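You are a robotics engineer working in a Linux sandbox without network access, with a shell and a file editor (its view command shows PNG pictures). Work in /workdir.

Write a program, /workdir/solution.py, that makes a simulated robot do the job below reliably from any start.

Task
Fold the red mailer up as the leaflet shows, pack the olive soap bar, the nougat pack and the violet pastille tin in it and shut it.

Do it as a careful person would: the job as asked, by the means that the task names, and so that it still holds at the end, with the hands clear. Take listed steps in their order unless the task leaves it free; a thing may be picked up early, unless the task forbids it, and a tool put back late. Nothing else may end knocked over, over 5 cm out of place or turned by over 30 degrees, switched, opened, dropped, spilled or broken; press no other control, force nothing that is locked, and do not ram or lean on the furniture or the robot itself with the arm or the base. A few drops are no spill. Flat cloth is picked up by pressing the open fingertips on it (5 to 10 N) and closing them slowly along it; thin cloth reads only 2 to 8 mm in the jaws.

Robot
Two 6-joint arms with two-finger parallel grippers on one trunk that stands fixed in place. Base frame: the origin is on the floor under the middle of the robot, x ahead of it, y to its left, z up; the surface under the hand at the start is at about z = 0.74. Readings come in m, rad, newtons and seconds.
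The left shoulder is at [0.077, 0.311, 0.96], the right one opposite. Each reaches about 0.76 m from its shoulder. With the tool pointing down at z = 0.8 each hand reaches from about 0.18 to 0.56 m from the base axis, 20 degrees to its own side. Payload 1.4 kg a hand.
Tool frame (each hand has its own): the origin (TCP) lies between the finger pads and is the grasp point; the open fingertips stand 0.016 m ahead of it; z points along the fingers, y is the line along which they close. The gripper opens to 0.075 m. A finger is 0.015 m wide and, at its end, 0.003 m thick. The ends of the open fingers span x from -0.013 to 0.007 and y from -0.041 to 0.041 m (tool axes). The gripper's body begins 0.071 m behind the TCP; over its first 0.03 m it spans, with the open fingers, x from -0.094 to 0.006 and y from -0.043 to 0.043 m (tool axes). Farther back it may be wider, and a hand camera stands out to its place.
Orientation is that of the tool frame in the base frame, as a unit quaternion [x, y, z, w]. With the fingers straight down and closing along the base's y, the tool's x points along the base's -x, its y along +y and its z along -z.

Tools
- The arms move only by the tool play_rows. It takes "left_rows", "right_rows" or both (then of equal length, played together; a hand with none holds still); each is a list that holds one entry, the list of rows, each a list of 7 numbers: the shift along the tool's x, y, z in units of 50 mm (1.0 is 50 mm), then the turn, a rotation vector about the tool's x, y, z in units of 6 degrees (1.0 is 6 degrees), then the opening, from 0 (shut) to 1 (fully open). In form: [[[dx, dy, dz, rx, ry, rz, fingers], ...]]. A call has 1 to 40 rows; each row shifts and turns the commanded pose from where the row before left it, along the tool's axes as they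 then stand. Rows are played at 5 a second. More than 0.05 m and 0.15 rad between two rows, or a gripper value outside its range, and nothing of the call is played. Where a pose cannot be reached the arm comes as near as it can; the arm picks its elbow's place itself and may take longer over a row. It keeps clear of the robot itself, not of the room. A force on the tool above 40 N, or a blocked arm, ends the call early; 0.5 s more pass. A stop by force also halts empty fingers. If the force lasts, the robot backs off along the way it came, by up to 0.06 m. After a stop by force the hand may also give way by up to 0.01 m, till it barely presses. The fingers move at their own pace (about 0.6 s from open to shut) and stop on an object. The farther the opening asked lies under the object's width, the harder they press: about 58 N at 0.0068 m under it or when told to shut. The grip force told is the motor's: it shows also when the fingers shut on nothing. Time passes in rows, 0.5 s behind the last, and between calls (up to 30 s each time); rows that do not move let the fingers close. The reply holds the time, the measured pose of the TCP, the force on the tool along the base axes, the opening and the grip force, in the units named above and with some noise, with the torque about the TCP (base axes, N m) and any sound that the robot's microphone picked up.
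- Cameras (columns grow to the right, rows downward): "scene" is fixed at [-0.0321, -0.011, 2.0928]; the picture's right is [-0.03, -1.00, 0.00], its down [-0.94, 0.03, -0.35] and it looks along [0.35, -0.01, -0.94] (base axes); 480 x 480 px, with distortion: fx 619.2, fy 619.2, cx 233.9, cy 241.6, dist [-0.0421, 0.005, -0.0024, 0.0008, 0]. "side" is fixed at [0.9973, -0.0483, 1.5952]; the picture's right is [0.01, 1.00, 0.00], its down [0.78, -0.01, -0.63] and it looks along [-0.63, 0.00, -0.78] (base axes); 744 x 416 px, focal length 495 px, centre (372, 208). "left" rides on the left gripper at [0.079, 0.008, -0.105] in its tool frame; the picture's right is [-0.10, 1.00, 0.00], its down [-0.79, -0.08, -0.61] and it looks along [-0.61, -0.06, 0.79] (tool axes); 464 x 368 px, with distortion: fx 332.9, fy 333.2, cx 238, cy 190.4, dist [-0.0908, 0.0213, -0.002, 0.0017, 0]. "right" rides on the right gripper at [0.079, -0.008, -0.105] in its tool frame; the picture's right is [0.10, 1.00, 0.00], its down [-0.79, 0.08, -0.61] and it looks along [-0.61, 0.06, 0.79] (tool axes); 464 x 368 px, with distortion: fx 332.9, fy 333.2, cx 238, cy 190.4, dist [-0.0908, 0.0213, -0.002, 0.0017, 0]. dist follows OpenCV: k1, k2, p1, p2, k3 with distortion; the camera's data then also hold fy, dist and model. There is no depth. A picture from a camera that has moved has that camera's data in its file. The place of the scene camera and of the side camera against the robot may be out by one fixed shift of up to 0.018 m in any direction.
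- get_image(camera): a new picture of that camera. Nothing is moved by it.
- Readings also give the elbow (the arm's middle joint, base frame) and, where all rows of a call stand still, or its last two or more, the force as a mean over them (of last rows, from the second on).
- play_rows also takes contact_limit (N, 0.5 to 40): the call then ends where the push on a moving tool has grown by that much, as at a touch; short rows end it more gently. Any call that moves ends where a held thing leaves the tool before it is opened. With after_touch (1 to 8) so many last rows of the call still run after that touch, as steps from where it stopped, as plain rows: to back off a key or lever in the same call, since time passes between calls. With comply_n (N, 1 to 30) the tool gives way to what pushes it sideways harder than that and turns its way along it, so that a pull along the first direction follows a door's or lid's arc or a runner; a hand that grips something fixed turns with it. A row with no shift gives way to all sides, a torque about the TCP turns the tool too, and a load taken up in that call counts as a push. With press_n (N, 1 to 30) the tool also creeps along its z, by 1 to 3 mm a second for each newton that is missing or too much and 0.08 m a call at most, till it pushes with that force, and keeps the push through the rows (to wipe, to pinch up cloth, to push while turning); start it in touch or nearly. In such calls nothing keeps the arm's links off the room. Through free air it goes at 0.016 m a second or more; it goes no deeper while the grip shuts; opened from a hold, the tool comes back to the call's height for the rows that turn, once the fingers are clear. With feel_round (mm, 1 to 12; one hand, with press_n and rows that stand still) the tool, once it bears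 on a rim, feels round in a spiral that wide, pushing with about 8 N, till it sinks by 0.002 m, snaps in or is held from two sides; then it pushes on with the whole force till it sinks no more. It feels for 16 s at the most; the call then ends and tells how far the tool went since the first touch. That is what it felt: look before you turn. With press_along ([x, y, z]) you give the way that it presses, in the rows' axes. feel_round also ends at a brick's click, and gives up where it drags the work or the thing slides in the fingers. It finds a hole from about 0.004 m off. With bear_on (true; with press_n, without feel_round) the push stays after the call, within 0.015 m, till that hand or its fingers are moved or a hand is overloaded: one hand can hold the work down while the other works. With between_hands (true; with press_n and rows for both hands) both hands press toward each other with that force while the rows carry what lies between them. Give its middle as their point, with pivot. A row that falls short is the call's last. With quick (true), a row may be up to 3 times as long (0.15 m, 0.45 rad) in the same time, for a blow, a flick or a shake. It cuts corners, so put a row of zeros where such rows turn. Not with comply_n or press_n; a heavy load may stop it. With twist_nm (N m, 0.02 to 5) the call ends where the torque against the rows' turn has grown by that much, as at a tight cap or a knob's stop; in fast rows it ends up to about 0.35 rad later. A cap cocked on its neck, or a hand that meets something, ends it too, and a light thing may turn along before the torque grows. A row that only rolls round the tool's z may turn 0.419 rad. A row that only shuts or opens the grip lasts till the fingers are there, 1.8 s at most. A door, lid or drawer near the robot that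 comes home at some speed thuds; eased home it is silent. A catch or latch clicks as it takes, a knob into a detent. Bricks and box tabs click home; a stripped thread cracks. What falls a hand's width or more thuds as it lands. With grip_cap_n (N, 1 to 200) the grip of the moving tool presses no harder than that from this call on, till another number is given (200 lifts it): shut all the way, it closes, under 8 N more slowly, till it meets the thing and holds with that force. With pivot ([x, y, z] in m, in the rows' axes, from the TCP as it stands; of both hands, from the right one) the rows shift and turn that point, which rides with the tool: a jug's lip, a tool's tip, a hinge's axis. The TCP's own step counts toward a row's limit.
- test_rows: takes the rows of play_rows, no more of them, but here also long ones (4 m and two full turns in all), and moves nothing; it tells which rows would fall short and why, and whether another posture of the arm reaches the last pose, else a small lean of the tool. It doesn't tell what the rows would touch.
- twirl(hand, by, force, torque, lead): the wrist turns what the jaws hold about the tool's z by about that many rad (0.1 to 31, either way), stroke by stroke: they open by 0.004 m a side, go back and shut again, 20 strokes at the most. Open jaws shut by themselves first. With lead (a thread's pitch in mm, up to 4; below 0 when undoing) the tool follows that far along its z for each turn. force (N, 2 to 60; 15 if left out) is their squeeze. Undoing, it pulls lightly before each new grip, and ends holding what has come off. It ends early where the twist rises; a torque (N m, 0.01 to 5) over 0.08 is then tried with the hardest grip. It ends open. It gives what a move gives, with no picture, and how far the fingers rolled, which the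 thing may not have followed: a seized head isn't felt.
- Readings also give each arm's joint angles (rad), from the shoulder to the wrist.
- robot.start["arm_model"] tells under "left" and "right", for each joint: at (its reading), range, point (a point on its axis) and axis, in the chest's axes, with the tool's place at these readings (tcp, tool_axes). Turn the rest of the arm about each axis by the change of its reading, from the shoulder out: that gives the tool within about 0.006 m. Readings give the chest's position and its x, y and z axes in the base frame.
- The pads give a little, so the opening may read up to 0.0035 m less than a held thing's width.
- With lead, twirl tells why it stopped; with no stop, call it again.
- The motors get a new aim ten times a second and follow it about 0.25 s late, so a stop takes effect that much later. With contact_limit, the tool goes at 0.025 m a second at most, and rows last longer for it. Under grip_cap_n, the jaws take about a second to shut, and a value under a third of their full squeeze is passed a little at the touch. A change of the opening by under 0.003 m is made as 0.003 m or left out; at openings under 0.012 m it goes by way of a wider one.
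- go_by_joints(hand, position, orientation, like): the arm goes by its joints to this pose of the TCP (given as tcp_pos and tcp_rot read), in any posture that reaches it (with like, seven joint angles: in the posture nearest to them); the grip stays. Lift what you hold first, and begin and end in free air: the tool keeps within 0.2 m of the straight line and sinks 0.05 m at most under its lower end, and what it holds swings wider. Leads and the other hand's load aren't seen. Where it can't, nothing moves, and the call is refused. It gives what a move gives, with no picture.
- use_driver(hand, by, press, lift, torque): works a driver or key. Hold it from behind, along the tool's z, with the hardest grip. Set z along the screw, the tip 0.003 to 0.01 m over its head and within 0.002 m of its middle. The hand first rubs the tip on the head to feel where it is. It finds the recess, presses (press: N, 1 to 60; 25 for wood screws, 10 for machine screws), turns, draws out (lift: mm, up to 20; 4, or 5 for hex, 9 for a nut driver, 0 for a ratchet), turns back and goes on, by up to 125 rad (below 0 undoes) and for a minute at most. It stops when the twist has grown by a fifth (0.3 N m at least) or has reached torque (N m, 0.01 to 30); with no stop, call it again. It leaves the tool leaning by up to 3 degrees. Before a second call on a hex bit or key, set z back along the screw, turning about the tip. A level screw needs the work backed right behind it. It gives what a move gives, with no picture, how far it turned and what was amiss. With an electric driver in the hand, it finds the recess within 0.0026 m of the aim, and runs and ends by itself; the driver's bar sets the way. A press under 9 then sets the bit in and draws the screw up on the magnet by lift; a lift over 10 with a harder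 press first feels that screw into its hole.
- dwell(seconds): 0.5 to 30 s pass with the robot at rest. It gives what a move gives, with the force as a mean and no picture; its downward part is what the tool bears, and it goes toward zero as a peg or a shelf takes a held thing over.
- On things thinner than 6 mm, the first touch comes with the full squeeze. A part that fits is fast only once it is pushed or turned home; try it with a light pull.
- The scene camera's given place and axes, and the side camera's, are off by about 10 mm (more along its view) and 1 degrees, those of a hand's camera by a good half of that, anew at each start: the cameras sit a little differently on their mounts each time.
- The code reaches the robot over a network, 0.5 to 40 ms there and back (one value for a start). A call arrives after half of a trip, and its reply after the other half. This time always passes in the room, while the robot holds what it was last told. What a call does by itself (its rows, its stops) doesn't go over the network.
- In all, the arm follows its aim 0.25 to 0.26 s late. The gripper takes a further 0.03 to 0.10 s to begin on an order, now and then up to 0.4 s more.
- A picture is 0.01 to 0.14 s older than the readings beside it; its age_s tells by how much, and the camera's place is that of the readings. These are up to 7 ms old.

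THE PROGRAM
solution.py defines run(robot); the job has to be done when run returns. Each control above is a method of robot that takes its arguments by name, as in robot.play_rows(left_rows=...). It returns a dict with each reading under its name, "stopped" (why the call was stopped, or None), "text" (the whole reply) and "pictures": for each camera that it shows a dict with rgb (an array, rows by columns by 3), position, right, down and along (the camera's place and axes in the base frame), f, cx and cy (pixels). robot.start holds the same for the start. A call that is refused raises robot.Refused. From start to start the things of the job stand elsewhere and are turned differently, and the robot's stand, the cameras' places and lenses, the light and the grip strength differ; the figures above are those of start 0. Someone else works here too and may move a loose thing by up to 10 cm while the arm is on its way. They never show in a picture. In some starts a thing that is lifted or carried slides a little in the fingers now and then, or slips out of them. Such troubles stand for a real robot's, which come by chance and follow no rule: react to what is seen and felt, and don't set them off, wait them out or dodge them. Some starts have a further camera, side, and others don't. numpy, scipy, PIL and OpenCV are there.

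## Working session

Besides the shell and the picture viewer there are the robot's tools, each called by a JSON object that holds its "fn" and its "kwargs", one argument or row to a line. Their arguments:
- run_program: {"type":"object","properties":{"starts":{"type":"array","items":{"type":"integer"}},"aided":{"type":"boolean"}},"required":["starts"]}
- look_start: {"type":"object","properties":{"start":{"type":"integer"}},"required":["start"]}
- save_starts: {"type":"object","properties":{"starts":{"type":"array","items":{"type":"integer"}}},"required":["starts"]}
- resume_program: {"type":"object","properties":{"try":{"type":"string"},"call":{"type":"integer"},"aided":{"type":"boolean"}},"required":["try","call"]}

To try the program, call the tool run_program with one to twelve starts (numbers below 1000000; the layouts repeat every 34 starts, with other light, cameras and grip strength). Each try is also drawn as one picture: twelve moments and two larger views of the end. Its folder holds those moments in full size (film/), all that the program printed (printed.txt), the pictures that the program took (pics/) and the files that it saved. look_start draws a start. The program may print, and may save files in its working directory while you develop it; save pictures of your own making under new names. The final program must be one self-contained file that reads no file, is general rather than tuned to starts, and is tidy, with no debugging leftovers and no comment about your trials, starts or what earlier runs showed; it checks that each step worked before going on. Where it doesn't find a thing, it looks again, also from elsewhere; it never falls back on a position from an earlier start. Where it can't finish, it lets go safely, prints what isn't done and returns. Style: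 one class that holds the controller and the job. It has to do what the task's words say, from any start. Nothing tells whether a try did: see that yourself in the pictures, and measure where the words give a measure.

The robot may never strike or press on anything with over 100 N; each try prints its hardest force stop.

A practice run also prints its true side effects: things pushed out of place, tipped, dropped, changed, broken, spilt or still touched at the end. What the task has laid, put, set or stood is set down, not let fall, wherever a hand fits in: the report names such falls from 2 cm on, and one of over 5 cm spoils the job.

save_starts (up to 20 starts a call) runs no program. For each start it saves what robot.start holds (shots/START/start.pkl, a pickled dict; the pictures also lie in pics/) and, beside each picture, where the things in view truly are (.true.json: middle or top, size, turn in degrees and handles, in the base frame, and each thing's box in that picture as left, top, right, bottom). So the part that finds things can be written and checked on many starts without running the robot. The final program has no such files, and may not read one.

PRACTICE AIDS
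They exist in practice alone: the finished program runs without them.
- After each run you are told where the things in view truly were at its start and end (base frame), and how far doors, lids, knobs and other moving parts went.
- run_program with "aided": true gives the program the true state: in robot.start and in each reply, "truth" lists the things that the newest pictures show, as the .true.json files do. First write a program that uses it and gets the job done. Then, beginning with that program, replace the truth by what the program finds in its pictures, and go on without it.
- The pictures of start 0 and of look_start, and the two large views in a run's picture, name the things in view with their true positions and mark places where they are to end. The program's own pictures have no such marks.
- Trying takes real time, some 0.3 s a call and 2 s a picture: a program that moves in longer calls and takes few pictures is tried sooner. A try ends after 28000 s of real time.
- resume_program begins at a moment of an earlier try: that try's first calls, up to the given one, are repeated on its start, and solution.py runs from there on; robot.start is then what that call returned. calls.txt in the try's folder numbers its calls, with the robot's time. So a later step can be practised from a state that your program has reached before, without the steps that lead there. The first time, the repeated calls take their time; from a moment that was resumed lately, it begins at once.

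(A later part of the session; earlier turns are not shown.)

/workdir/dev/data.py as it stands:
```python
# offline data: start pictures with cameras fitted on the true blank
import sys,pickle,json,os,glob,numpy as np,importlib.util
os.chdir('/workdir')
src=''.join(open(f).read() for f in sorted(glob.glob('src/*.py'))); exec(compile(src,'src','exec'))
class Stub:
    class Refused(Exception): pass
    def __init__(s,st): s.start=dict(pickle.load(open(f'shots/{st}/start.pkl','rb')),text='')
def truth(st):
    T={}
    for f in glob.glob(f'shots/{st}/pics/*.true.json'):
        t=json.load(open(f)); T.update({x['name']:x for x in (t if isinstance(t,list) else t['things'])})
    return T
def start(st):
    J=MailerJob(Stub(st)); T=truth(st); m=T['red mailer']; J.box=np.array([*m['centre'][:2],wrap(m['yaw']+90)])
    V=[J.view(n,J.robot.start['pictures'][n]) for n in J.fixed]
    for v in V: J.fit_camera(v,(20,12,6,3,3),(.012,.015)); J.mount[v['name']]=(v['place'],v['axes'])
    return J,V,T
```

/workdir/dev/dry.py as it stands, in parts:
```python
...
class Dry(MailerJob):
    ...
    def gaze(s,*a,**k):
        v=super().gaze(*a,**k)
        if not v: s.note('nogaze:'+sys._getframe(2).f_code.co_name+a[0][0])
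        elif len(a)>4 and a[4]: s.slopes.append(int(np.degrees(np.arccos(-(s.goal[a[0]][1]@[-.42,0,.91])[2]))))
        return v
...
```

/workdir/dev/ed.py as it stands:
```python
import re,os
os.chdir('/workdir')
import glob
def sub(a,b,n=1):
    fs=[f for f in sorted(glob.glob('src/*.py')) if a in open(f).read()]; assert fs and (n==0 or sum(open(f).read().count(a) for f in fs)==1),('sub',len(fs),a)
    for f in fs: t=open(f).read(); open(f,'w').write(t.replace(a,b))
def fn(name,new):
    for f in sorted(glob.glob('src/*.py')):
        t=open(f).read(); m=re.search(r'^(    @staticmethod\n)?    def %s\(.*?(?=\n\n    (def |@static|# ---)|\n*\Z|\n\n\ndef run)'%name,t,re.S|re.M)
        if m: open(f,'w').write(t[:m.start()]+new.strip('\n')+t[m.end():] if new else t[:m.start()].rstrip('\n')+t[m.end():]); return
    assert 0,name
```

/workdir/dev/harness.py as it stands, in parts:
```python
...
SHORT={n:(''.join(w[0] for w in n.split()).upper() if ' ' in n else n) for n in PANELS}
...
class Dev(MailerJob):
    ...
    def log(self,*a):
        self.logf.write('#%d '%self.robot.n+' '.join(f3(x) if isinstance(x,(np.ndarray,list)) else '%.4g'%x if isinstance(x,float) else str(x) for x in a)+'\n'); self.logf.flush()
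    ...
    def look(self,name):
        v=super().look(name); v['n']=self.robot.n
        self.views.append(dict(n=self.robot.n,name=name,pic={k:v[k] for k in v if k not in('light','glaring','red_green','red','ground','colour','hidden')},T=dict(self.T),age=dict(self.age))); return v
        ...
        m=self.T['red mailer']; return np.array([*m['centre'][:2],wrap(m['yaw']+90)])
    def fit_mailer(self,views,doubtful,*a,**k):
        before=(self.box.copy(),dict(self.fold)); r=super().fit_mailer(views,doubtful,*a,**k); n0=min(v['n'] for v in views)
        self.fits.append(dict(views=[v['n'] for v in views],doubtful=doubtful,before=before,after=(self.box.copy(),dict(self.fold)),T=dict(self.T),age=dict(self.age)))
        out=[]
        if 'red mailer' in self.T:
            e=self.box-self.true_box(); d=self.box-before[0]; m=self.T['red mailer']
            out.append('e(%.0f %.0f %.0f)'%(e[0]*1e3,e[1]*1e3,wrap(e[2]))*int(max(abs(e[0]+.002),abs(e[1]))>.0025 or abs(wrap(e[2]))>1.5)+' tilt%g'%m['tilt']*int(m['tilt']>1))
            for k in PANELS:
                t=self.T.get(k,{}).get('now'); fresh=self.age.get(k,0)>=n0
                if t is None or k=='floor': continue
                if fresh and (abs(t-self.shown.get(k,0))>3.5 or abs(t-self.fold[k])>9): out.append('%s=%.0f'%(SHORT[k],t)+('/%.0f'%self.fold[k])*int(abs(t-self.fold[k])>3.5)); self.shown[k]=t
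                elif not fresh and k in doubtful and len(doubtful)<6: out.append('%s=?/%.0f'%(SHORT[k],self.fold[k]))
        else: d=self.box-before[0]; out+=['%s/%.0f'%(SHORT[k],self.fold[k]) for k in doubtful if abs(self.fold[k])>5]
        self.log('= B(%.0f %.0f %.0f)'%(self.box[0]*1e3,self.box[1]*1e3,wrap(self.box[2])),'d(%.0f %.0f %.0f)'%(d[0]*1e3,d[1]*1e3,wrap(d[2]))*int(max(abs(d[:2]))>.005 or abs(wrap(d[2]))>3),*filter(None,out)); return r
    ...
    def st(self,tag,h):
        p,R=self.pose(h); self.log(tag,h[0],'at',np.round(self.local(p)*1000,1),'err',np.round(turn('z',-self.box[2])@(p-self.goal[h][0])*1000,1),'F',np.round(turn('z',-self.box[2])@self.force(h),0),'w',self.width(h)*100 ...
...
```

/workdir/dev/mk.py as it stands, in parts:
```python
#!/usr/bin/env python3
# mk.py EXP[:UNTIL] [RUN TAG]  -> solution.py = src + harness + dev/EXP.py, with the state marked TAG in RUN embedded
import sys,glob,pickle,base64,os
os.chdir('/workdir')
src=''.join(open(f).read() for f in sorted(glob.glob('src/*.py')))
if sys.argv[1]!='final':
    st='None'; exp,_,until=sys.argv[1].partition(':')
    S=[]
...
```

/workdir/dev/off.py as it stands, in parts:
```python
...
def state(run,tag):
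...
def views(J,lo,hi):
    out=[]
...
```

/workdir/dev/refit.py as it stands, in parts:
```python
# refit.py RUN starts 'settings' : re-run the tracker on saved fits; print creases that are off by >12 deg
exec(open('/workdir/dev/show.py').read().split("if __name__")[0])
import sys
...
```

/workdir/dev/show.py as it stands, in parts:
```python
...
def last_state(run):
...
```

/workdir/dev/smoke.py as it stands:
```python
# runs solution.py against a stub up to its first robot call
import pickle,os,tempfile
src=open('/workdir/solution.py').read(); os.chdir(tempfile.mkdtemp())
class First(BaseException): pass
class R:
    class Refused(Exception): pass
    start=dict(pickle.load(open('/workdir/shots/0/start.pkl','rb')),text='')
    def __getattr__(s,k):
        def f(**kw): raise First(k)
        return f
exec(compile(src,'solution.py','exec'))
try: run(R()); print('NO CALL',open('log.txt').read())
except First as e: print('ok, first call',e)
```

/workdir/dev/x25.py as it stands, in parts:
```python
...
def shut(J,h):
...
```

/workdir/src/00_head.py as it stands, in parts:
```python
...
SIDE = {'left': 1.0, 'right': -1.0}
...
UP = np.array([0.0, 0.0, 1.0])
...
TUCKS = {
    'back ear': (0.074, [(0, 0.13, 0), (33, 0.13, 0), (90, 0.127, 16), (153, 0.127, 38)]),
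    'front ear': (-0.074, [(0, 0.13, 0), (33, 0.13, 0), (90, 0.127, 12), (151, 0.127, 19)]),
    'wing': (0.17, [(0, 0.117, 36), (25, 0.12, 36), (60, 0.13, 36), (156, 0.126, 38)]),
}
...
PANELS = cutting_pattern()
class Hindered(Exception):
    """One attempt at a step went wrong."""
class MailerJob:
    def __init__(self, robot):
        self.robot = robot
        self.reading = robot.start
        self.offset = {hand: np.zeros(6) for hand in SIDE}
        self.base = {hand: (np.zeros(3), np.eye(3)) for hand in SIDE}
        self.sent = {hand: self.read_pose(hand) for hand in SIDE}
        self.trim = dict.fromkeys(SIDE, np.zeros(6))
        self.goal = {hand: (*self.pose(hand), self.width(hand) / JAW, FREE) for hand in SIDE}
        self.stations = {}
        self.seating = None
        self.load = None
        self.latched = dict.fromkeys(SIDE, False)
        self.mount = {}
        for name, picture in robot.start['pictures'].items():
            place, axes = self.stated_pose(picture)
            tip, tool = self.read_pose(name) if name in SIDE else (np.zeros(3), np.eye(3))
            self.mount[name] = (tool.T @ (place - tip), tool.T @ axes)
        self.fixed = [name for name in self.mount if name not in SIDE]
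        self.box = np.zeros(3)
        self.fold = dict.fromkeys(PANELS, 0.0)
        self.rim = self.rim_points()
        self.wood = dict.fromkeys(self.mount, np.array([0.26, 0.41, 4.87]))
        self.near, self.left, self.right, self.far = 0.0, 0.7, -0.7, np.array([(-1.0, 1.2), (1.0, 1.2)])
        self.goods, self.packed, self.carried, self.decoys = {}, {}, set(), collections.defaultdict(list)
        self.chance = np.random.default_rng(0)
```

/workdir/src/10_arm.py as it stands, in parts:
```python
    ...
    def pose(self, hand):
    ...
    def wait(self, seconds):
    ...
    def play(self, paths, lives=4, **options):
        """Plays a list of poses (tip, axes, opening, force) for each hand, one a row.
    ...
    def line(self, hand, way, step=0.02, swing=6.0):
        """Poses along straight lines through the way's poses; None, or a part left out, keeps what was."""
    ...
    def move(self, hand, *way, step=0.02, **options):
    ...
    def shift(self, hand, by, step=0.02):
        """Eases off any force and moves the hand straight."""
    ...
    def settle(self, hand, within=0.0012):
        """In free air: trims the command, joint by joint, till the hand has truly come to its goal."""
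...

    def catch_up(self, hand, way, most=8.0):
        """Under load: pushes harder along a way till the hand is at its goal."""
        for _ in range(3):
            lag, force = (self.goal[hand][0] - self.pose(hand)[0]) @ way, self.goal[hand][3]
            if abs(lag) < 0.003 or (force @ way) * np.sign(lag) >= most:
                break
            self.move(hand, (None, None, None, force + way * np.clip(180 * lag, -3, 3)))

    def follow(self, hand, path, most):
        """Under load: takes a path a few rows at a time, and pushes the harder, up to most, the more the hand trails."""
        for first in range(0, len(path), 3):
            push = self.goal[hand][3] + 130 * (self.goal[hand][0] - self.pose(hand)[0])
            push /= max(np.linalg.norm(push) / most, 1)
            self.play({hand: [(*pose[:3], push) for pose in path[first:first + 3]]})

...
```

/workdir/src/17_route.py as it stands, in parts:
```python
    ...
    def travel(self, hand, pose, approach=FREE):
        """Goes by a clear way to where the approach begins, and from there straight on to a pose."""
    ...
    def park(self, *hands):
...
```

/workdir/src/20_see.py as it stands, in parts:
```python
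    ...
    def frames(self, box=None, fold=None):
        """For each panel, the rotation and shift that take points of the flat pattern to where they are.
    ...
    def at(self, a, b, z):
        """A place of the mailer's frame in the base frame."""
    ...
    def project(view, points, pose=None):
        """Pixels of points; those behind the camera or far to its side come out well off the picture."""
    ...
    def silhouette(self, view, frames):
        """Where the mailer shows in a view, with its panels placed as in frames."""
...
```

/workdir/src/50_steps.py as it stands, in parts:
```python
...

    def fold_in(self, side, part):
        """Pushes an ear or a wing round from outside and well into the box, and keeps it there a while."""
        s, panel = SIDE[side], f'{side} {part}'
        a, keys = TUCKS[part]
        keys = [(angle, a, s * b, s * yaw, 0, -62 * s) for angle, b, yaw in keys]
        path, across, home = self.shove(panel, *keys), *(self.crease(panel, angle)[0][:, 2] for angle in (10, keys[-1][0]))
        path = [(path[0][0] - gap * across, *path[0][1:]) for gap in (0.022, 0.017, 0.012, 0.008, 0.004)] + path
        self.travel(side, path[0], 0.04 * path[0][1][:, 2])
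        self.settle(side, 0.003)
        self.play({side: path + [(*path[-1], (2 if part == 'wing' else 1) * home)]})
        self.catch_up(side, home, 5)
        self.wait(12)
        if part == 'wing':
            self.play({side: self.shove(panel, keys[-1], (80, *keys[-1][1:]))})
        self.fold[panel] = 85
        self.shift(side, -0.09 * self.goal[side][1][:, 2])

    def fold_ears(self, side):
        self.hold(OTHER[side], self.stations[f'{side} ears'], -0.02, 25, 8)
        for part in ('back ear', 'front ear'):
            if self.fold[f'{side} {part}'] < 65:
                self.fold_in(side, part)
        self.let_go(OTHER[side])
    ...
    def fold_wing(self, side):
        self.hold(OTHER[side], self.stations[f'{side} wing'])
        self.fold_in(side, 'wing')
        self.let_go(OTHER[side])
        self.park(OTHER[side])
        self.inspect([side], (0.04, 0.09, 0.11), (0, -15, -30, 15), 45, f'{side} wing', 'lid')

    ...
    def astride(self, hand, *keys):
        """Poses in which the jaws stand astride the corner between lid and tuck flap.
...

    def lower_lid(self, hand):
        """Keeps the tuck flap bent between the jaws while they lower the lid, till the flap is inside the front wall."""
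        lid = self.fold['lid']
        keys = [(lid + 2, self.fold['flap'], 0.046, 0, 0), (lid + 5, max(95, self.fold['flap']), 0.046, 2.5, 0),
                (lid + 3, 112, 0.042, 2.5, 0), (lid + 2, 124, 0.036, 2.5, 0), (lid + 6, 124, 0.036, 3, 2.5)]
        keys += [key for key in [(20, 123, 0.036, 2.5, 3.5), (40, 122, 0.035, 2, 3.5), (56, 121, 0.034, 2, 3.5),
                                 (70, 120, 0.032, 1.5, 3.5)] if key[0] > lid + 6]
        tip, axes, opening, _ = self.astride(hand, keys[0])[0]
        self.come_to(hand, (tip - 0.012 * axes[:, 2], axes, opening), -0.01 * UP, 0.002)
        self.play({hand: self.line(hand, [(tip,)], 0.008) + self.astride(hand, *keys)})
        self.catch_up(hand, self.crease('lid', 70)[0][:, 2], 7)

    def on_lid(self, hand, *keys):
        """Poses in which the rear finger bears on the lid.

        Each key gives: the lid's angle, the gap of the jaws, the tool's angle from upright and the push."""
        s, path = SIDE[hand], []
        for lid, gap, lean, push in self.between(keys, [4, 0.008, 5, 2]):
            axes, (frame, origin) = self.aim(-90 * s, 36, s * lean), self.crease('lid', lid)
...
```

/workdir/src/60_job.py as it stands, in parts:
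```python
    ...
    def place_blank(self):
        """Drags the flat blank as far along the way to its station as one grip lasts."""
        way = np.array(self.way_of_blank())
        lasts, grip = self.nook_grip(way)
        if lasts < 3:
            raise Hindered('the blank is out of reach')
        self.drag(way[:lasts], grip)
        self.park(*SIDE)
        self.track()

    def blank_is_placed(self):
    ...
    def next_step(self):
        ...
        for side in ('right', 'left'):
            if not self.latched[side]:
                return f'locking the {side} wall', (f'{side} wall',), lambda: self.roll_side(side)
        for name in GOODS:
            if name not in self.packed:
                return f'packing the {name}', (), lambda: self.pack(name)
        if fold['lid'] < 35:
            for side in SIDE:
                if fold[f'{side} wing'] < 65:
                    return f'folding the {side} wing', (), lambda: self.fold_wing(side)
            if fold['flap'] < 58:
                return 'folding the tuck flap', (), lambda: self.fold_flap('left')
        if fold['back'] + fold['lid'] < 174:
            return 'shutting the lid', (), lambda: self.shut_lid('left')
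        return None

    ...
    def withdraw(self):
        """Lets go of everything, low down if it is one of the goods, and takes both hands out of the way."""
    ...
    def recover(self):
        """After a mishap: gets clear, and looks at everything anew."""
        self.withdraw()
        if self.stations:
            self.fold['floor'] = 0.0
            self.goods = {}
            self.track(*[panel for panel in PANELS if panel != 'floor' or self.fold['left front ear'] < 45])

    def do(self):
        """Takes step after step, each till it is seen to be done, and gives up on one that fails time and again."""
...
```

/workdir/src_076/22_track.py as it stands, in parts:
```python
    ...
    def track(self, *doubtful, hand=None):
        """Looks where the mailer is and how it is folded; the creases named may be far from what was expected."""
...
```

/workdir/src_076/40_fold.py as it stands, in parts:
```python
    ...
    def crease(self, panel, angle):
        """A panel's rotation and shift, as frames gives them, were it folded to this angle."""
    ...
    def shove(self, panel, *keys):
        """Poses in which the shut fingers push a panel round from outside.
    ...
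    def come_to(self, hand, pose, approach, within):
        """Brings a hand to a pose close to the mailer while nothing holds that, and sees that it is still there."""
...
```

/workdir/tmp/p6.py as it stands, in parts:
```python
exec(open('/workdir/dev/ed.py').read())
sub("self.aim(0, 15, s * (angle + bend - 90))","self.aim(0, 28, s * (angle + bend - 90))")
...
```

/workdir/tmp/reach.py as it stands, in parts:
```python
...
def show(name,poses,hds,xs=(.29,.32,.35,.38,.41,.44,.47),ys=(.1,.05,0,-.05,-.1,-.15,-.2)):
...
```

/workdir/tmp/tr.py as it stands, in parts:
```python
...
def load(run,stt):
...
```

```bash
cd /workdir; cat > tmp/e1.py <<'EOF'
exec(open('dev/ed.py').read())
fn('fold_in','''
    def fold_in(self, side, part):
        """Pushes an ear or a wing round from outside and well into the box, and keeps it there a while."""
        s, panel = SIDE[side], f'{side} {part}'
        a, keys = TUCKS[part]
        keys = [(angle, a, s * b, s * yaw, 0, -62 * s) for angle, b, yaw in keys]
        path, across, home = self.shove(panel, *keys), *(self.crease(panel, angle)[0][:, 2] for angle in (10, keys[-1][0]))
        lead = [(path[0][0] - gap * across, *path[0][1:]) for gap in (0.022, 0.017, 0.012, 0.008, 0.004)]
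        self.travel(side, lead[0], 0.04 * path[0][1][:, 2])
        self.settle(side, 0.003)
        if part == 'wing':
            self.play({side: lead})
            self.follow(side, path + path[-1:] * 7, 7)
            self.wait(12)
            self.play({side: self.shove(panel, keys[-1], (80, *keys[-1][1:]))})
        else:
            self.play({side: lead + path + [(*path[-1], home)]})
            self.catch_up(side, home, 5)
            self.wait(12)
        self.fold[panel] = 88 if part == 'wing' else 85
        self.shift(side, -0.09 * self.goal[side][1][:, 2])
''')
sub('''    def catch_up(self, hand, way, most=8.0):
        """Under load: pushes harder along a way till the hand is at its goal."""
        for _ in range(3):
            lag, force = (self.goal[hand][0] - self.pose(hand)[0]) @ way, self.goal[hand][3]
''','''    def lag(self, hand):
        """The way from where a hand is to where it should be."""
        return self.goal[hand][0] - self.pose(hand)[0]

    def catch_up(self, hand, way, most=8.0):
        """Under load: pushes harder along a way till the hand is at its goal."""
        for _ in range(3):
            lag, force = self.lag(hand) @ way, self.goal[hand][3]
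''')
sub("push = self.goal[hand][3] + 130 * (self.goal[hand][0] - self.pose(hand)[0])","push = self.goal[hand][3] + 130 * self.lag(hand)")
fn('lower_lid','''
    def lower_lid(self, hand):
        """Keeps the tuck flap bent between the jaws while they lower the lid, till the flap is inside the front wall."""
        flap, lid = self.fold['flap'], min(self.fold['lid'], 40)
        keys = [(self.fold['lid'] + 2, flap, 0.046, 0, 0), (lid + 5, max(95, flap), 0.046, 2.5, 0), (lid + 3, 112, 0.042, 2.5, 0),
                (lid + 2, 124, 0.036, 2.5, 0), (lid + 6, 124, 0.036, 3, 2.5), (max(lid + 7, 20), 123, 0.036, 2.5, 3.5)]
        tip, axes, opening, _ = self.astride(hand, keys[0])[0]
        self.come_to(hand, (tip - 0.012 * axes[:, 2], axes, opening), -0.01 * UP, 0.002)
        self.play({hand: self.line(hand, [(tip,)], 0.008) + self.astride(hand, *keys)})
        for key in [(42, 122, 0.035, 2, 3.5), (57, 121, 0.034, 2, 3.5), (70, 120, 0.032, 1.5, 3.5)]:
            if key[0] > keys[-1][0]:
                self.play({hand: self.astride(hand, keys[-1], key)})
                keys.append(key)
            if key[0] < 60 and self.lag(hand) @ self.crease('lid', key[0])[0][:, 2] > 0.02:
                self.wings_in.clear()
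                raise Hindered('a wing of the lid catches on a side wall')
        self.catch_up(hand, self.crease('lid', 70)[0][:, 2], 7)
''')
sub("""        self.fold_in(side, 'wing')
""","""        self.fold_in(side, 'wing')
        self.wings_in.add(side)
""")
sub("if fold[f'{side} wing'] < 65:","if side not in self.wings_in or fold[f'{side} wing'] < 65:")
sub("        self.latched = dict.fromkeys(SIDE, False)\n","        self.latched = dict.fromkeys(SIDE, False)\n        self.wings_in = set()\n")
sub("""        if self.stations:
            self.fold['floor'] = 0.0
            self.goods = {}
            self.track(*[panel for panel in PANELS if panel != 'floor' or self.fold['left front ear'] < 45])
""","""        if self.stations:
            self.fold['floor'] = 0.0
            self.goods = {}
            with contextlib.suppress(Hindered):
                self.track(*[panel for panel in PANELS if panel != 'floor' or self.fold['left front ear'] < 45])
""")
sub("""        self.park(*SIDE)
        print('The mailer is folded, packed and shut.')
""","""        self.withdraw()
        astray = [panel for panel in ('flap', 'left wing', 'right wing') if self.fold[panel] < 60]
        print(f"Not done: tucking in the lid's {' and '.join(astray)}." if astray else 'The mailer is folded, packed and shut.')
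""")
EOF
python3 tmp/e1.py; cat dev/full.py; python3 dev/mk.py full 076_start4 18; python3 dev/smoke.py | tail -3
```

```text
def nudge(J,side): MailerJob.nudge_back(J,side); J.see('nudged','scene')
Dev.nudge_back=nudge
def experiment(J):
    J.until=UNTIL; J.do()
resume 076_start4 call 416 818.4
ok, first call play_rows
```

{"fn": "resume_program", "kwargs": {
  "try": "076_start4",
  "call": 416,
  "aided": true
}}

```text
start 4: the program ran to its end; ended at 1081 s after 127 calls; force stops 0; side effects: none; picture: runs/080_start4/film.png
truly, at the start (base frame, m): red mailer middle [0.475, 0.09, 0.741], turned -124.0 degrees; olive soap bar middle [0.657, 0.277, 0.748], turned -162.0 degrees; red mailer inside top [0.478, 0.088, 0.743], turned -124.0 degrees; nougat pack middle [0.532, -0.177, 0.748], turned -119.0 degrees; violet pastille tin middle [0.443, 0.3, 0.748], turned 115.0 degrees; red mailer right inner wall middle [0.367, -0.071, 0.741], turned to 0.0 degrees (shut 90.0, open 0.0); red mailer right wall top middle [0.386, -0.043, 0.741], turned to 0.0 degrees (shut 90.0, open 0.0); red mailer right front ear middle [0.342, 0.043, 0.741], turned to -0.0 degrees (shut 90.0, open 0.0); red mailer right outer wall middle [0.405, -0.014, 0.741], turned to -0.0 degrees (shut 90.0, open 0.0); red mailer front wall middle [0.404, 0.138, 0.741], turned to 0.0 degrees (shut 90.0, open 0.0); red mailer left front ear middle [0.468, 0.232, 0.741], turned to -0.0 degrees (shut 90.0, open 0.0); red mailer right back ear middle [0.482, -0.051, 0.741], turned to 0.0 degrees (shut 90.0, open 0.0); red mailer left outer wall middle [0.544, 0.194, 0.741], turned to -0.0 degrees (shut 90.0, open 0.0); small tower leg middle [0.349, -0.314, 0.766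], turned -90.0 degrees; red mailer left wall top middle [0.564, 0.223, 0.741], turned to 0.0 degrees (shut 90.0, open 0.0); red mailer left inner wall middle [0.583, 0.252, 0.741], turned to 0.0 degrees (shut 90.0, open 0.0)
truly, at the end (base frame, m): red mailer middle [0.433, 0.04, 0.741], turned -84.0 degrees; violet pastille tin middle [0.426, 0.004, 0.751], turned 130.0 degrees; small tower leg middle [0.349, -0.446, 0.766], turned 0.0 degrees; small tower leg middle [0.349, -0.503, 0.766], turned -90.0 degrees; small tower leg middle [0.355, -0.383, 0.766], turned 90.0 degrees; small tower leg middle [0.349, -0.314, 0.766], turned -90.0 degrees; tower arch middle [0.418, -0.42, 0.762], turned -90.0 degrees; narrow tower shaft middle [0.39, -0.56, 0.761], turned -90.0 degrees; tower arch middle [0.418, -0.335, 0.762], turned -90.0 degrees; tower arch middle [0.47, -0.42, 0.762], turned -90.0 degrees; tower arch middle [0.47, -0.335, 0.762], turned -90.0 degrees; large tower leg middle [0.537, -0.417, 0.773], turned -90.0 degrees; large tower leg middle [0.547, -0.331, 0.773], turned 180.0 degrees; red mailer left wall top middle [0.423, 0.13, 0.804], turned to 93.4 degrees (shut 90.0, open 0.0); tower base middle [0.55, -0.555, 0.747], turned -90.0 degrees; red mailer left outer wall middle [0.423, 0.133, 0.773], turned to 89.6 degrees (shut 90.0, open 0.0)
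truly, parts that move: red mailer right inner wall turns from 90 (shut) to 0 (open) degrees: 0 at the start, 0 to 90.6 on the way, 90.6 at the end; red mailer right wall top turns from 90 (shut) to 0 (open) degrees: 0 at the start, 0 to 89 on the way, 88.8 at the end; red mailer right front ear turns from 90 (shut) to 0 (open) degrees: -0 at the start, -0 to 89.5 on the way, 89.5 at the end; red mailer right outer wall turns from 90 (shut) to 0 (open) degrees: -0 at the start, -0 to 89.6 on the way, 89.6 at the end; red mailer front wall turns from 90 (shut) to 0 (open) degrees: 0 at the start, 0 to 91.2 on the way, 89.2 at the end; red mailer left front ear turns from 90 (shut) to 0 (open) degrees: -0 at the start, -0 to -0 on the way, -0 at the end; red mailer right back ear turns from 90 (shut) to 0 (open) degrees: 0 at the start, 0 to 0 on the way, 0 at the end; red mailer left outer wall turns from 90 (shut) to 0 (open) degrees: -0 at the start, -0 to 89.6 on the way, 89.6 at the end
The mailer is folded, packed and shut.
```

```bash
cd /workdir; dev/lg 080 | cut -c1-400; dev/tr 080_start4 520 545 l
```

```text
== 080_start4
#416 18 folding left wing | = B(420 49 1) e(4 2 -0) | = B(423 50 3) d(13 -0 -1) e(5 2 -0) back=89 | = B(420 49 4) e(4 -0 0) LW=94
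#452 19 folding right wing | = B(419 49 5) e(3 -0 1) | = B(414 50 -3) e(2 -0 1) | = B(413 49 -4) e(3 -1 -0) RW=91
#489 20 folding tuck flap | = B(410 50 -4) | = B(433 43 4) d(-7 3 0) | = B(436 43 6) e(2 1 2) | = B(432 41 4) lid=?/-1 flap=?/81
#515 21 shutting lid | = B(436 41 7) e(2 1 3) flap=80 | = B(431 40 6) lid=85/95 flap=94/90 LW=94/80 RW=91/115
#541 22 END
#543 !! The mailer is folded, packed and shut. | clock 1081 real 525 cpu 23
#520 l at [36 20 191] err [1 1 3] F [1 -0 -0] cmdF [0 0 0] w 56.0
#521 l at [35 19 188] err [-0 0 -1] F [-3 2 -1] cmdF [0 0 0] w 56.0
#524 l at [8 14 133] err [-4 2 -4] F [4 -0 5] cmdF [-2 0 -4] w 33.3
#525 l at [-18 13 107] err [-8 1 -7] F [3 -2 4] cmdF [-1 -0 -4] w 34.5
#526 l at [-28 14 85] err [-7 2 -11] F [1 -1 3] cmdF [-0 -0 -4] w 35.7
#527 l at [-30 15 71] err [-4 3 -8] F [-4 0 2] cmdF [0 0 -4] w 35.7
#528 l at [-28 15 73] err [-2 3 -6] F [-3 1 1] cmdF [1 0 -2] w 35.7
#529 l at [-23 11 78] err [2 -1 -2] F [-1 2 -0] cmdF [1 0 -1] w 36.0
#530 l at [-51 13 69] err [3 1 3] F [-4 2 14] cmdF [-0 0 -9] w 69.0
#531 l at [-51 13 67] err [3 1 1] F [-2 1 12] cmdF [-0 0 -9] w 69.0
#532 l at [-56 14 122] err [-2 2 -4] F [1 -0 -2] cmdF [0 0 0] w 69.3
#533 l at [-55 13 123] err [-1 1 -3] F [-0 -1 -1] cmdF [0 0 0] w 69.3
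#534 l at [-55 134 120] err [-2 0 -4] F [2 1 -1] cmdF [0 0 0] w 75.1
```

View /workdir/runs/080_start4/film.png

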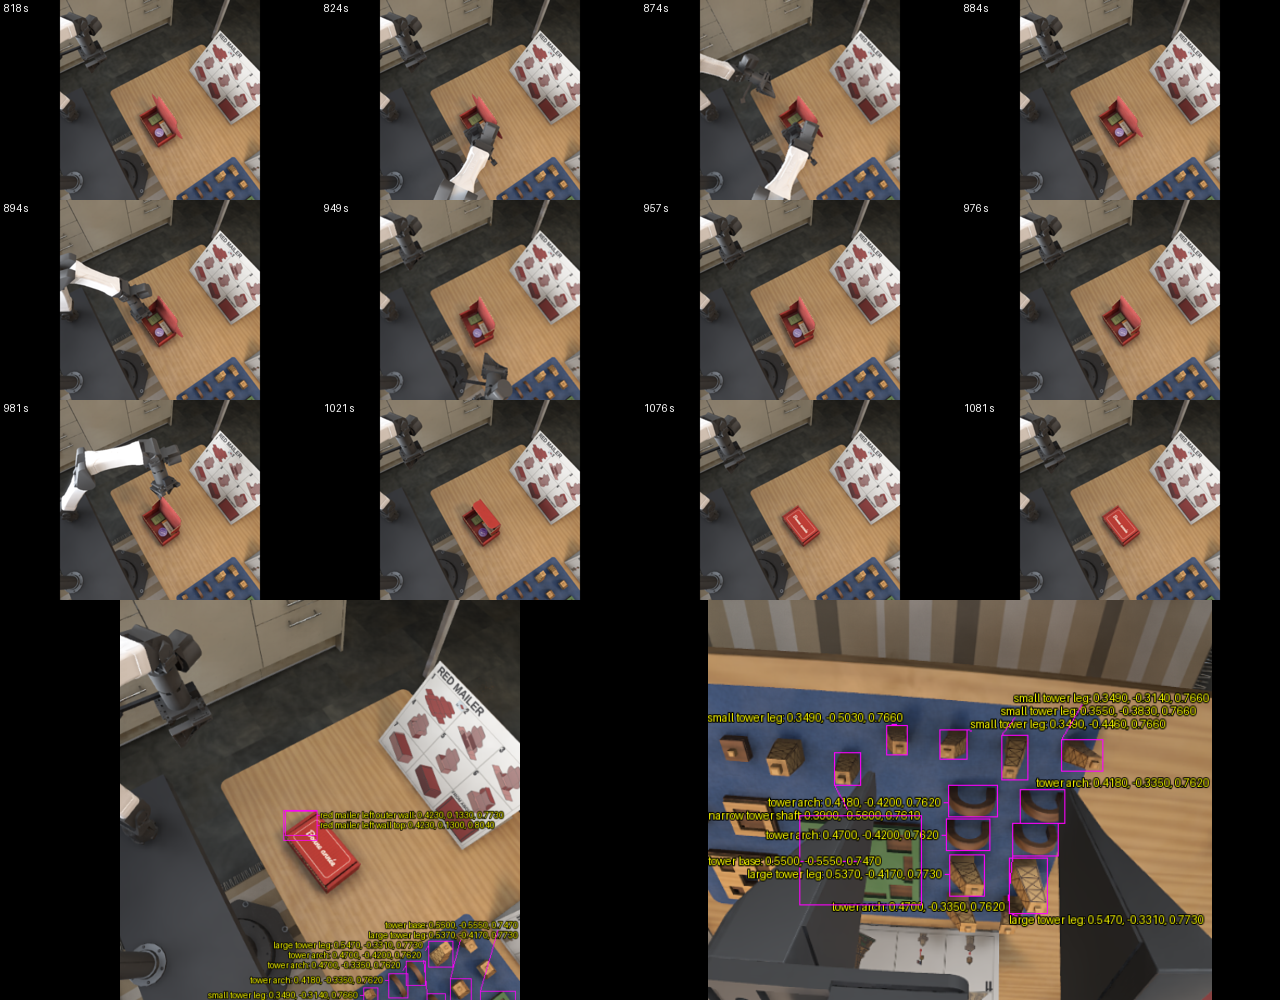

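```bash
cd /workdir; cat > tmp/q.py <<'EOF'
import pickle,sys,glob
r=sorted(glob.glob('runs/*'+sys.argv[1]))[-1]
V=pickle.load(open(r+'/views.pkl','rb'))
for v in V[-int(sys.argv[2]):]:
    T=v['T']; print(v['n'],v['name'],{k:T[k]['now'] for k in ('front','back','lid','flap','left wing','right wing') if v['age'].get(k,0)==v['n']})
T=V[-1]['T']
for k in ('red mailer','soap bar','nougat pack','pastille tin','lid'): print(k,T[k])
EOF
python3 tmp/q.py 080_start4 8; cat dev/show.py | head -30; ls runs/080_start4/pics | tail -8
```

```text
514 scene {'left wing': 93.7}
515 side {}
522 scene {'front': 90.6, 'back': 89.6, 'lid': 0.4, 'flap': 79.9, 'left wing': 93.7, 'right wing': 91.3}
523 side {'front': 90.6, 'back': 89.6, 'lid': 0.4, 'flap': 79.9, 'left wing': 93.7, 'right wing': 91.3}
535 left {'front': 89.2, 'back': 91.2, 'lid': 84.8, 'flap': 94.5, 'left wing': 93.6, 'right wing': 91.2}
538 right {'front': 89.2, 'back': 91.2, 'lid': 84.8, 'flap': 94.5, 'left wing': 93.6, 'right wing': 91.2}
540 scene {}
541 side {}
red mailer {'name': 'red mailer', 'centre': [0.433, 0.04, 0.741], 'size': [0.186, 0.108, 0.003], 'yaw': -84.0, 'tilt': 0, 'foot_top_z': [0.74, 0.743]}
soap bar {'name': 'olive soap bar', 'centre': [0.441, 0.084, 0.751], 'size': [0.046, 0.07, 0.017], 'yaw': -84.0, 'tilt': 0, 'foot_top_z': [0.743, 0.76]}
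nougat pack {'name': 'nougat pack', 'centre': [0.47, 0.011, 0.751], 'size': [0.032, 0.095, 0.017], 'yaw': 7.0, 'tilt': 0, 'foot_top_z': [0.743, 0.76]}
pastille tin {'name': 'violet pastille tin', 'centre': [0.426, 0.004, 0.751], 'size': [0.05, 0.05, 0.017], 'yaw': 130.0, 'tilt': 0, 'foot_top_z': [0.743, 0.76]}
lid {'name': 'red mailer lid', 'centre': [0.433, 0.04, 0.808], 'moves': 'turns', 'axis': [0.11, -0.99, 0.0], 'pivot': [0.485, 0.046, 0.804], 'now': 84.8, 'shut_open': [90.0, 0.0]}
# show.py RUN_startN:call[,call..] ... : views of the fits that ended at these calls, with fitted (yellow) and true (cyan) outlines
exec(open('/workdir/dev/off.py').read())
import sys
def true_state(f,J):
    m=f['T']['red mailer']; box=np.array([m['centre'][0]-.002,m['centre'][1],wrap(m['yaw']+90)]); fold=dict(f['after'][1])
    for k in fold:
        if k in f['T'] and k!='floor': fold[k]=f['T'][k]['now']
    return box,fold
def draw(J,v,states,size=260,half=.17):
    c=J.project(v,np.r_[states[0][0][:2],TABLE+.06]); h=half*v['f']/np.linalg.norm(np.r_[states[0][0][:2],TABLE+.06]-v['place']); k=size/2/h
    if v['name'] in SIDE: c=np.array([232,184]); h=232; k=size/2/h
    M=np.array([[k,0,size/2-k*c[0]],[0,k,size/2-k*c[1]]]); im=cv2.warpAffine(v['rgb'][...,::-1].copy(),M,(size,size),flags=cv2.INTER_CUBIC)
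    for (box,fold),col in zip(states,((0,255,255),(255,255,0))):
        for n,(R,o) in J.frames(box,fold).items():
            if col[0] and np.abs(J.frames(*states[0])[n][0]-R).max()<.15: continue
            p=J.project(v,PANELS[n][3]@R.T+o)@M[:,:2].T+M[:,2]; cv2.polylines(im,[np.round(p*8).astype('i')],True,col,1,cv2.LINE_AA,3)
    cv2.putText(im,'%d %s'%(v['n'],v['name']),(3,12),0,.4,(255,255,255),1); return im
def last_state(run):
    d=sorted(glob.glob('runs/*'+run))[-1]; return state(run,list(pickle.load(open(d+'/states.pkl','rb')))[-1])
if __name__=='__main__':
    tiles=[]
    for arg in sys.argv[1:]:
        run,calls=arg.split(':'); J=last_state(run); F=pickle.load(open(J.dir+'/fits.pkl','rb'))
        for c in calls.split(','):
            f=min(F,key=lambda f:abs(max(f['views'])-int(c)))
            tiles+=[draw(J,v,[f['after']]+([true_state(f,J)] if 'red mailer' in f['T'] else [])) for v in views(J,min(f['views']),max(f['views'])) if v['n'] in f['views']]
    while len(tiles)>4 and len(tiles)%4: tiles.append(np.zeros_like(tiles[0]))
    cv2.imwrite('/workdir/tmp/m.png',np.vstack([np.hstack(tiles[i:i+4]) for i in range(0,len(tiles),4)]))
588_left.json
588_left.png
591_right.json
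591_right.png
593_scene.json
593_scene.png
594_side.json
594_side.png
```

```bash
cd /workdir; python3 -c "
import cv2,numpy as np,glob,pickle
rows=[]
for r in ('080_start4','076_start9'):
    V=pickle.load(open('runs/'+r+'/views.pkl','rb'))
    vs=[v for v in V if v['name'] in('left','right')][-2:]
    rows.append(np.hstack([v['pic']['rgb'][...,::-1] for v in vs]))
cv2.imwrite('tmp/m.png',np.vstack(rows))"
```

```text
(no output)
```

View /workdir/tmp/m.png

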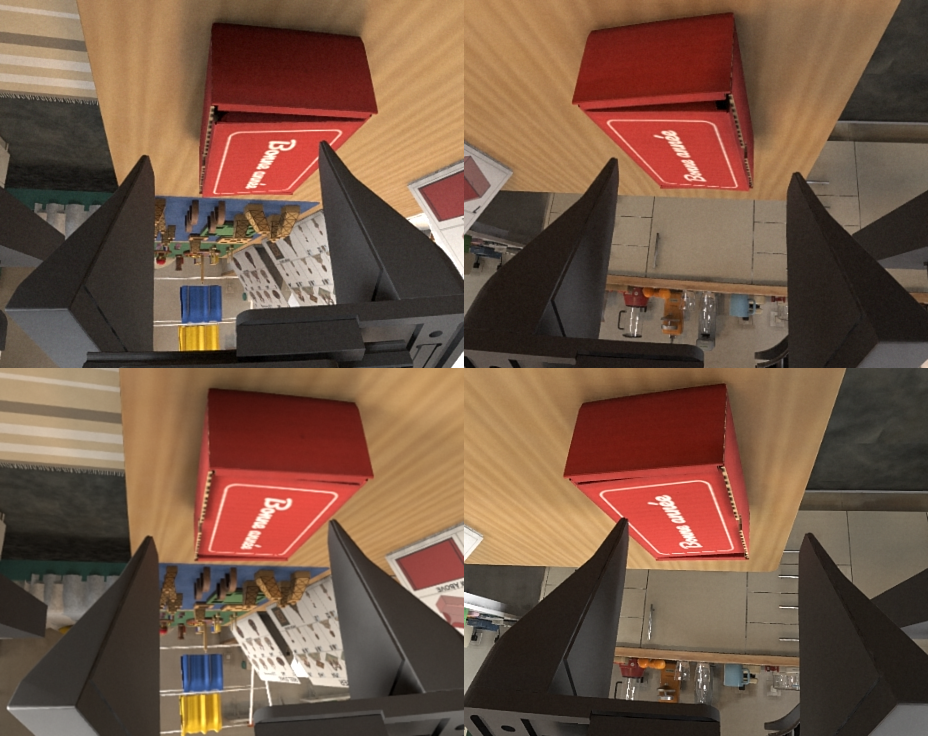

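```bash
cd /workdir; cat > dev/v2.py <<'EOF'
def tru(J,tag,cam='right'):
    n=J.robot.n; J.look(cam)
    J.log(tag,*['%s=%.1f'%(SHORT[k],J.T[k]['now']) for k in ('front','back','lid','flap','left wing','right wing') if J.age.get(k,0)>n], J.T['nougat pack']['centre'],J.T['nougat pack']['tilt'])
def experiment(J):
    J.fold['lid']=86
    J.gaze('right',J.at(-0.02,-0.05,0.05),[0.3],J.box[2]+np.array([75,60,90]),60); tru(J,'before')
    hand='left'
    J.travel(hand,J.on_lid(hand,(76,0.07,0,0))[0][:3],-0.02*UP); J.settle(hand,0.002)
    for lid,f in ((84,0),(88,0),(91,0),(91,2),(91,5),(91,9),(91,14),(91,20)):
        J.move(hand,J.on_lid(hand,(lid,0.07,0,f))[0],step=.005); J.st('%d %d'%(lid,f),hand); tru(J,'')
    J.wait(10); tru(J,'held')
    J.shift(hand,0.05*UP); tru(J,'off'); J.wait(20); tru(J,'later')
EOF
python3 dev/mk.py v2 080_start4 22; python3 dev/smoke.py | tail -1
```

```text
resume 080_start4 call 541 1076.2
ok, first call play_rows
```

{"fn": "resume_program", "kwargs": {
  "try": "080_start4",
  "call": 541,
  "aided": true
}}

```text
start 4: the program ran to its end; ended at 1124 s after 26 calls; force stops 0; side effects: none; picture: runs/081_start4/film.png
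truly, at the start (base frame, m): red mailer middle [0.475, 0.09, 0.741], turned -124.0 degrees; olive soap bar middle [0.657, 0.277, 0.748], turned -162.0 degrees; red mailer inside top [0.478, 0.088, 0.743], turned -124.0 degrees; nougat pack middle [0.532, -0.177, 0.748], turned -119.0 degrees; violet pastille tin middle [0.443, 0.3, 0.748], turned 115.0 degrees; red mailer right inner wall middle [0.367, -0.071, 0.741], turned to 0.0 degrees (shut 90.0, open 0.0); red mailer right wall top middle [0.386, -0.043, 0.741], turned to 0.0 degrees (shut 90.0, open 0.0); red mailer right front ear middle [0.342, 0.043, 0.741], turned to -0.0 degrees (shut 90.0, open 0.0); red mailer right outer wall middle [0.405, -0.014, 0.741], turned to -0.0 degrees (shut 90.0, open 0.0); red mailer front wall middle [0.404, 0.138, 0.741], turned to 0.0 degrees (shut 90.0, open 0.0); red mailer left front ear middle [0.468, 0.232, 0.741], turned to -0.0 degrees (shut 90.0, open 0.0); red mailer right back ear middle [0.482, -0.051, 0.741], turned to 0.0 degrees (shut 90.0, open 0.0); red mailer left outer wall middle [0.544, 0.194, 0.741], turned to -0.0 degrees (shut 90.0, open 0.0); small tower leg middle [0.349, -0.314, 0.766], turned -90.0 degrees; red mailer left wall top middle [0.564, 0.223, 0.741], turned to 0.0 degrees (shut 90.0, open 0.0); red mailer left inner wall middle [0.583, 0.252, 0.741], turned to 0.0 degrees (shut 90.0, open 0.0)
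truly, at the end (base frame, m): olive soap bar middle [0.442, 0.083, 0.751], turned -84.0 degrees; red mailer lid middle [0.434, 0.04, 0.804], turned to 89.3 degrees (shut 90.0, open 0.0); red mailer tuck flap middle [0.382, 0.034, 0.775], turned to 90.3 degrees (shut 90.0, open 0.0); red mailer front wall middle [0.379, 0.034, 0.773], turned to 89.1 degrees (shut 90.0, open 0.0); red mailer left wall top middle [0.424, 0.129, 0.804], turned to 93.4 degrees (shut 90.0, open 0.0); red mailer left lid wing middle [0.425, 0.12, 0.781], turned to 93.6 degrees (shut 90.0, open 0.0); red mailer left inner wall middle [0.424, 0.126, 0.773], turned to 86.0 degrees (shut 90.0, open 0.0); red mailer left outer wall middle [0.424, 0.133, 0.773], turned to 89.6 degrees (shut 90.0, open 0.0); red mailer right wall top middle [0.443, -0.05, 0.805], turned to 88.8 degrees (shut 90.0, open 0.0); red mailer back wall middle [0.486, 0.045, 0.773], turned to 91.2 degrees (shut 90.0, open 0.0); red mailer right lid wing middle [0.442, -0.041, 0.781], turned to 91.4 degrees (shut 90.0, open 0.0); red mailer right outer wall middle [0.443, -0.053, 0.773], turned to 89.6 degrees (shut 90.0, open 0.0); small tower leg middle [0.349, -0.314, 0.766], turned -90.0 degrees; tower arch middle [0.418, -0.335, 0.762], turned -90.0 degrees; tower arch middle [0.47, -0.335, 0.762], turned -90.0 degrees; small tower leg middle [0.355, -0.383, 0.766], turned 90.0 degrees
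truly, parts that move: red mailer right inner wall turns from 90 (shut) to 0 (open) degrees: 0 at the start, 0 to 90.6 on the way, 90.6 at the end; red mailer right wall top turns from 90 (shut) to 0 (open) degrees: 0 at the start, 0 to 89 on the way, 88.8 at the end; red mailer right front ear turns from 90 (shut) to 0 (open) degrees: -0 at the start, -0 to -0 on the way, -0 at the end; red mailer right outer wall turns from 90 (shut) to 0 (open) degrees: -0 at the start, -0 to 89.6 on the way, 89.6 at the end; red mailer front wall turns from 90 (shut) to 0 (open) degrees: 0 at the start, 0 to 91.2 on the way, 89.1 at the end; red mailer left front ear turns from 90 (shut) to 0 (open) degrees: -0 at the start, -0 to -0 on the way, -0 at the end; red mailer right back ear turns from 90 (shut) to 0 (open) degrees: 0 at the start, 0 to 0 on the way, 0 at the end; red mailer left outer wall turns from 90 (shut) to 0 (open) degrees: -0 at the start, -0 to 89.6 on the way, 89.6 at the end
```

```bash
cd /workdir; dev/ll 1 | cut -c1-200
```

```text
081_start4
#544 before front=89 back=91 lid=84 flap=94 RW=91 [0 0 0] 0
#546 84 0 l at [-52 13 74] err [0 1 0] F [-1 1 1] w 69
#547 front=89 back=91 lid=85 flap=94 LW=93 RW=91 [0 0 0] 0
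#548 88 0 l at [-53 13 71] err [0 1 2] F [-1 2 3] w 69
#549 front=89 back=91 lid=87 flap=92 LW=93 RW=91 [0 0 0] 0
#550 91 0 l at [-52 12 70] err [1 0 5] F [-1 1 3] w 69
#551 front=89 back=91 lid=88 flap=91 LW=93 RW=91 [0 0 0] 0
#552 91 2 l at [-52 12 68] err [1 0 4] F [-1 1 6] w 69
#553 front=89 back=91 lid=88 flap=90 LW=93 RW=91 [0 0 0] 0
#554 91 5 l at [-53 12 67] err [0 0 2] F [-0 2 10] w 69
#555 front=89 back=91 lid=89 flap=90 LW=93 RW=91 [0 0 0] 0
#556 91 9 l at [-52 13 65] err [0 1 0] F [-1 3 15] w 69
#557 front=89 back=91 lid=90 flap=89 LW=93 RW=91 [0 0 0] 0
#558 91 14 l at [-54 14 63] err [-0 2 -1] F [-4 2 20] w 69
#559 front=89 back=91 lid=90 flap=89 LW=93 RW=91 [0 0 0] 0
#560 91 20 l at [-58 18 55] err [-5 6 -9] F [-4 4 25] w 69
#561 front=89 back=91 lid=90 flap=89 LW=93 RW=91 [0 0 0] 0
#563 held front=89 back=91 lid=90 flap=89 LW=93 RW=91 [0 0 0] 0
#565 off front=89 back=91 lid=89 flap=90 LW=93 RW=91 [0 0 0] 0
#567 later front=89 back=91 lid=89 flap=90 LW=93 RW=91 [0 0 0] 0
#567 clock 1124 real 58 cpu 1
```

```bash
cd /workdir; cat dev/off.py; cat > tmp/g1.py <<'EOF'
exec(open('/workdir/dev/show.py').read().split("if __name__")[0])
tiles=[]
for run in ('080_start4','076_start3','076_start9','076_start20'):
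    J=last_state(run); F=pickle.load(open(J.dir+'/fits.pkl','rb'))
    for f in F:
        if 'flap' in f['doubtful'] and 'left wing' in f['doubtful'] and len(f['views'])>2:
            J.box,J.fold=f['after']
            for v in views(J,min(f['views']),max(f['views'])):
                if v['name'] in SIDE and v['n'] in f['views']:
                    s=SIDE[v['name']]; c=J.project(v,J.at(-0.045,s*0.08,0.066)); x,y=np.round(c).astype(int)
                    im=cv2.getRectSubPix(v['rgb'],(70,70),(float(c[0]),float(c[1])))
                    red=v['light'][...,0]
                    near=cv2.circle(np.zeros(red.shape,'u1'),(x,y),int(0.014*v['f']/np.linalg.norm(J.at(-0.045,s*0.08,0.066)-v['place'])),1,-1)>0
                    ref=np.median(red[(J.silhouette(v,J.frames())>0)&v['red']])
                    px=np.linalg.norm(J.at(-0.045,s*0.08,0.066)-v['place'])/v['f']*1000
                    print(run,v['n'],v['name'],'lid+back',round(f['T']['lid']['now']+f['T']['back']['now']),'ref',round(ref),[round(((red<k*ref)&near).sum()*px*px) for k in (.15,.2,.25,.3,.4)])
                    im=cv2.resize(im[...,::-1],(210,210),interpolation=cv2.INTER_NEAREST); cv2.putText(im,'%.0f'%(f['T']['lid']['now']+f['T']['back']['now']),(3,14),0,.5,(255,255,255),1); tiles.append(im)
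while len(tiles)%6: tiles.append(np.zeros_like(tiles[0]))
cv2.imwrite('/workdir/tmp/m.png',np.vstack([np.hstack(tiles[i:i+6]) for i in range(0,len(tiles),6)]))
EOF
python3 tmp/g1.py
```

```text
# offline job in the state that a run saved: J=state('070_start18','26')
exec(open('/workdir/dev/data.py').read())
def state(run,tag):
    d=sorted(glob.glob('runs/*'+run))[-1]; s=pickle.load(open(d+'/states.pkl','rb'))[tag]
    J=MailerJob(Stub(int(run.split('start')[1])%34)); J.__dict__.update(s['d']); J.dir=d; return J
def views(J,lo,hi):
    out=[]
    for v in pickle.load(open(J.dir+'/views.pkl','rb')):
        if lo<=v['n']<=hi:
            p=v['pic']; rj,w=J.read_joints,J.width; J.read_joints=lambda h:p['joints'][h]; J.width=lambda h:p['width'][h]
            out.append(dict(J.view(v['name'],p),n=v['n'],T=v['T'])); del J.read_joints,J.width
    return out
080_start4 535 left lid+back 176 ref 106 [13, 21, 26, 32, 43]
080_start4 538 right lid+back 176 ref 127 [40, 46, 50, 57, 68]
076_start3 619 left lid+back 181 ref 100 [0, 0, 0, 0, 0]
076_start3 622 right lid+back 181 ref 129 [0, 0, 1, 3, 5]
076_start9 611 left lid+back 182 ref 128 [0, 0, 0, 0, 0]
076_start9 614 right lid+back 182 ref 118 [0, 0, 0, 0, 0]
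076_start20 528 left lid+back 170 ref 113 [52, 65, 78, 94, 112]
076_start20 531 right lid+back 170 ref 127 [88, 107, 128, 157, 212]
076_start20 557 left lid+back 182 ref 117 [0, 0, 0, 0, 1]
076_start20 560 right lid+back 182 ref 137 [0, 0, 0, 0, 0]
```

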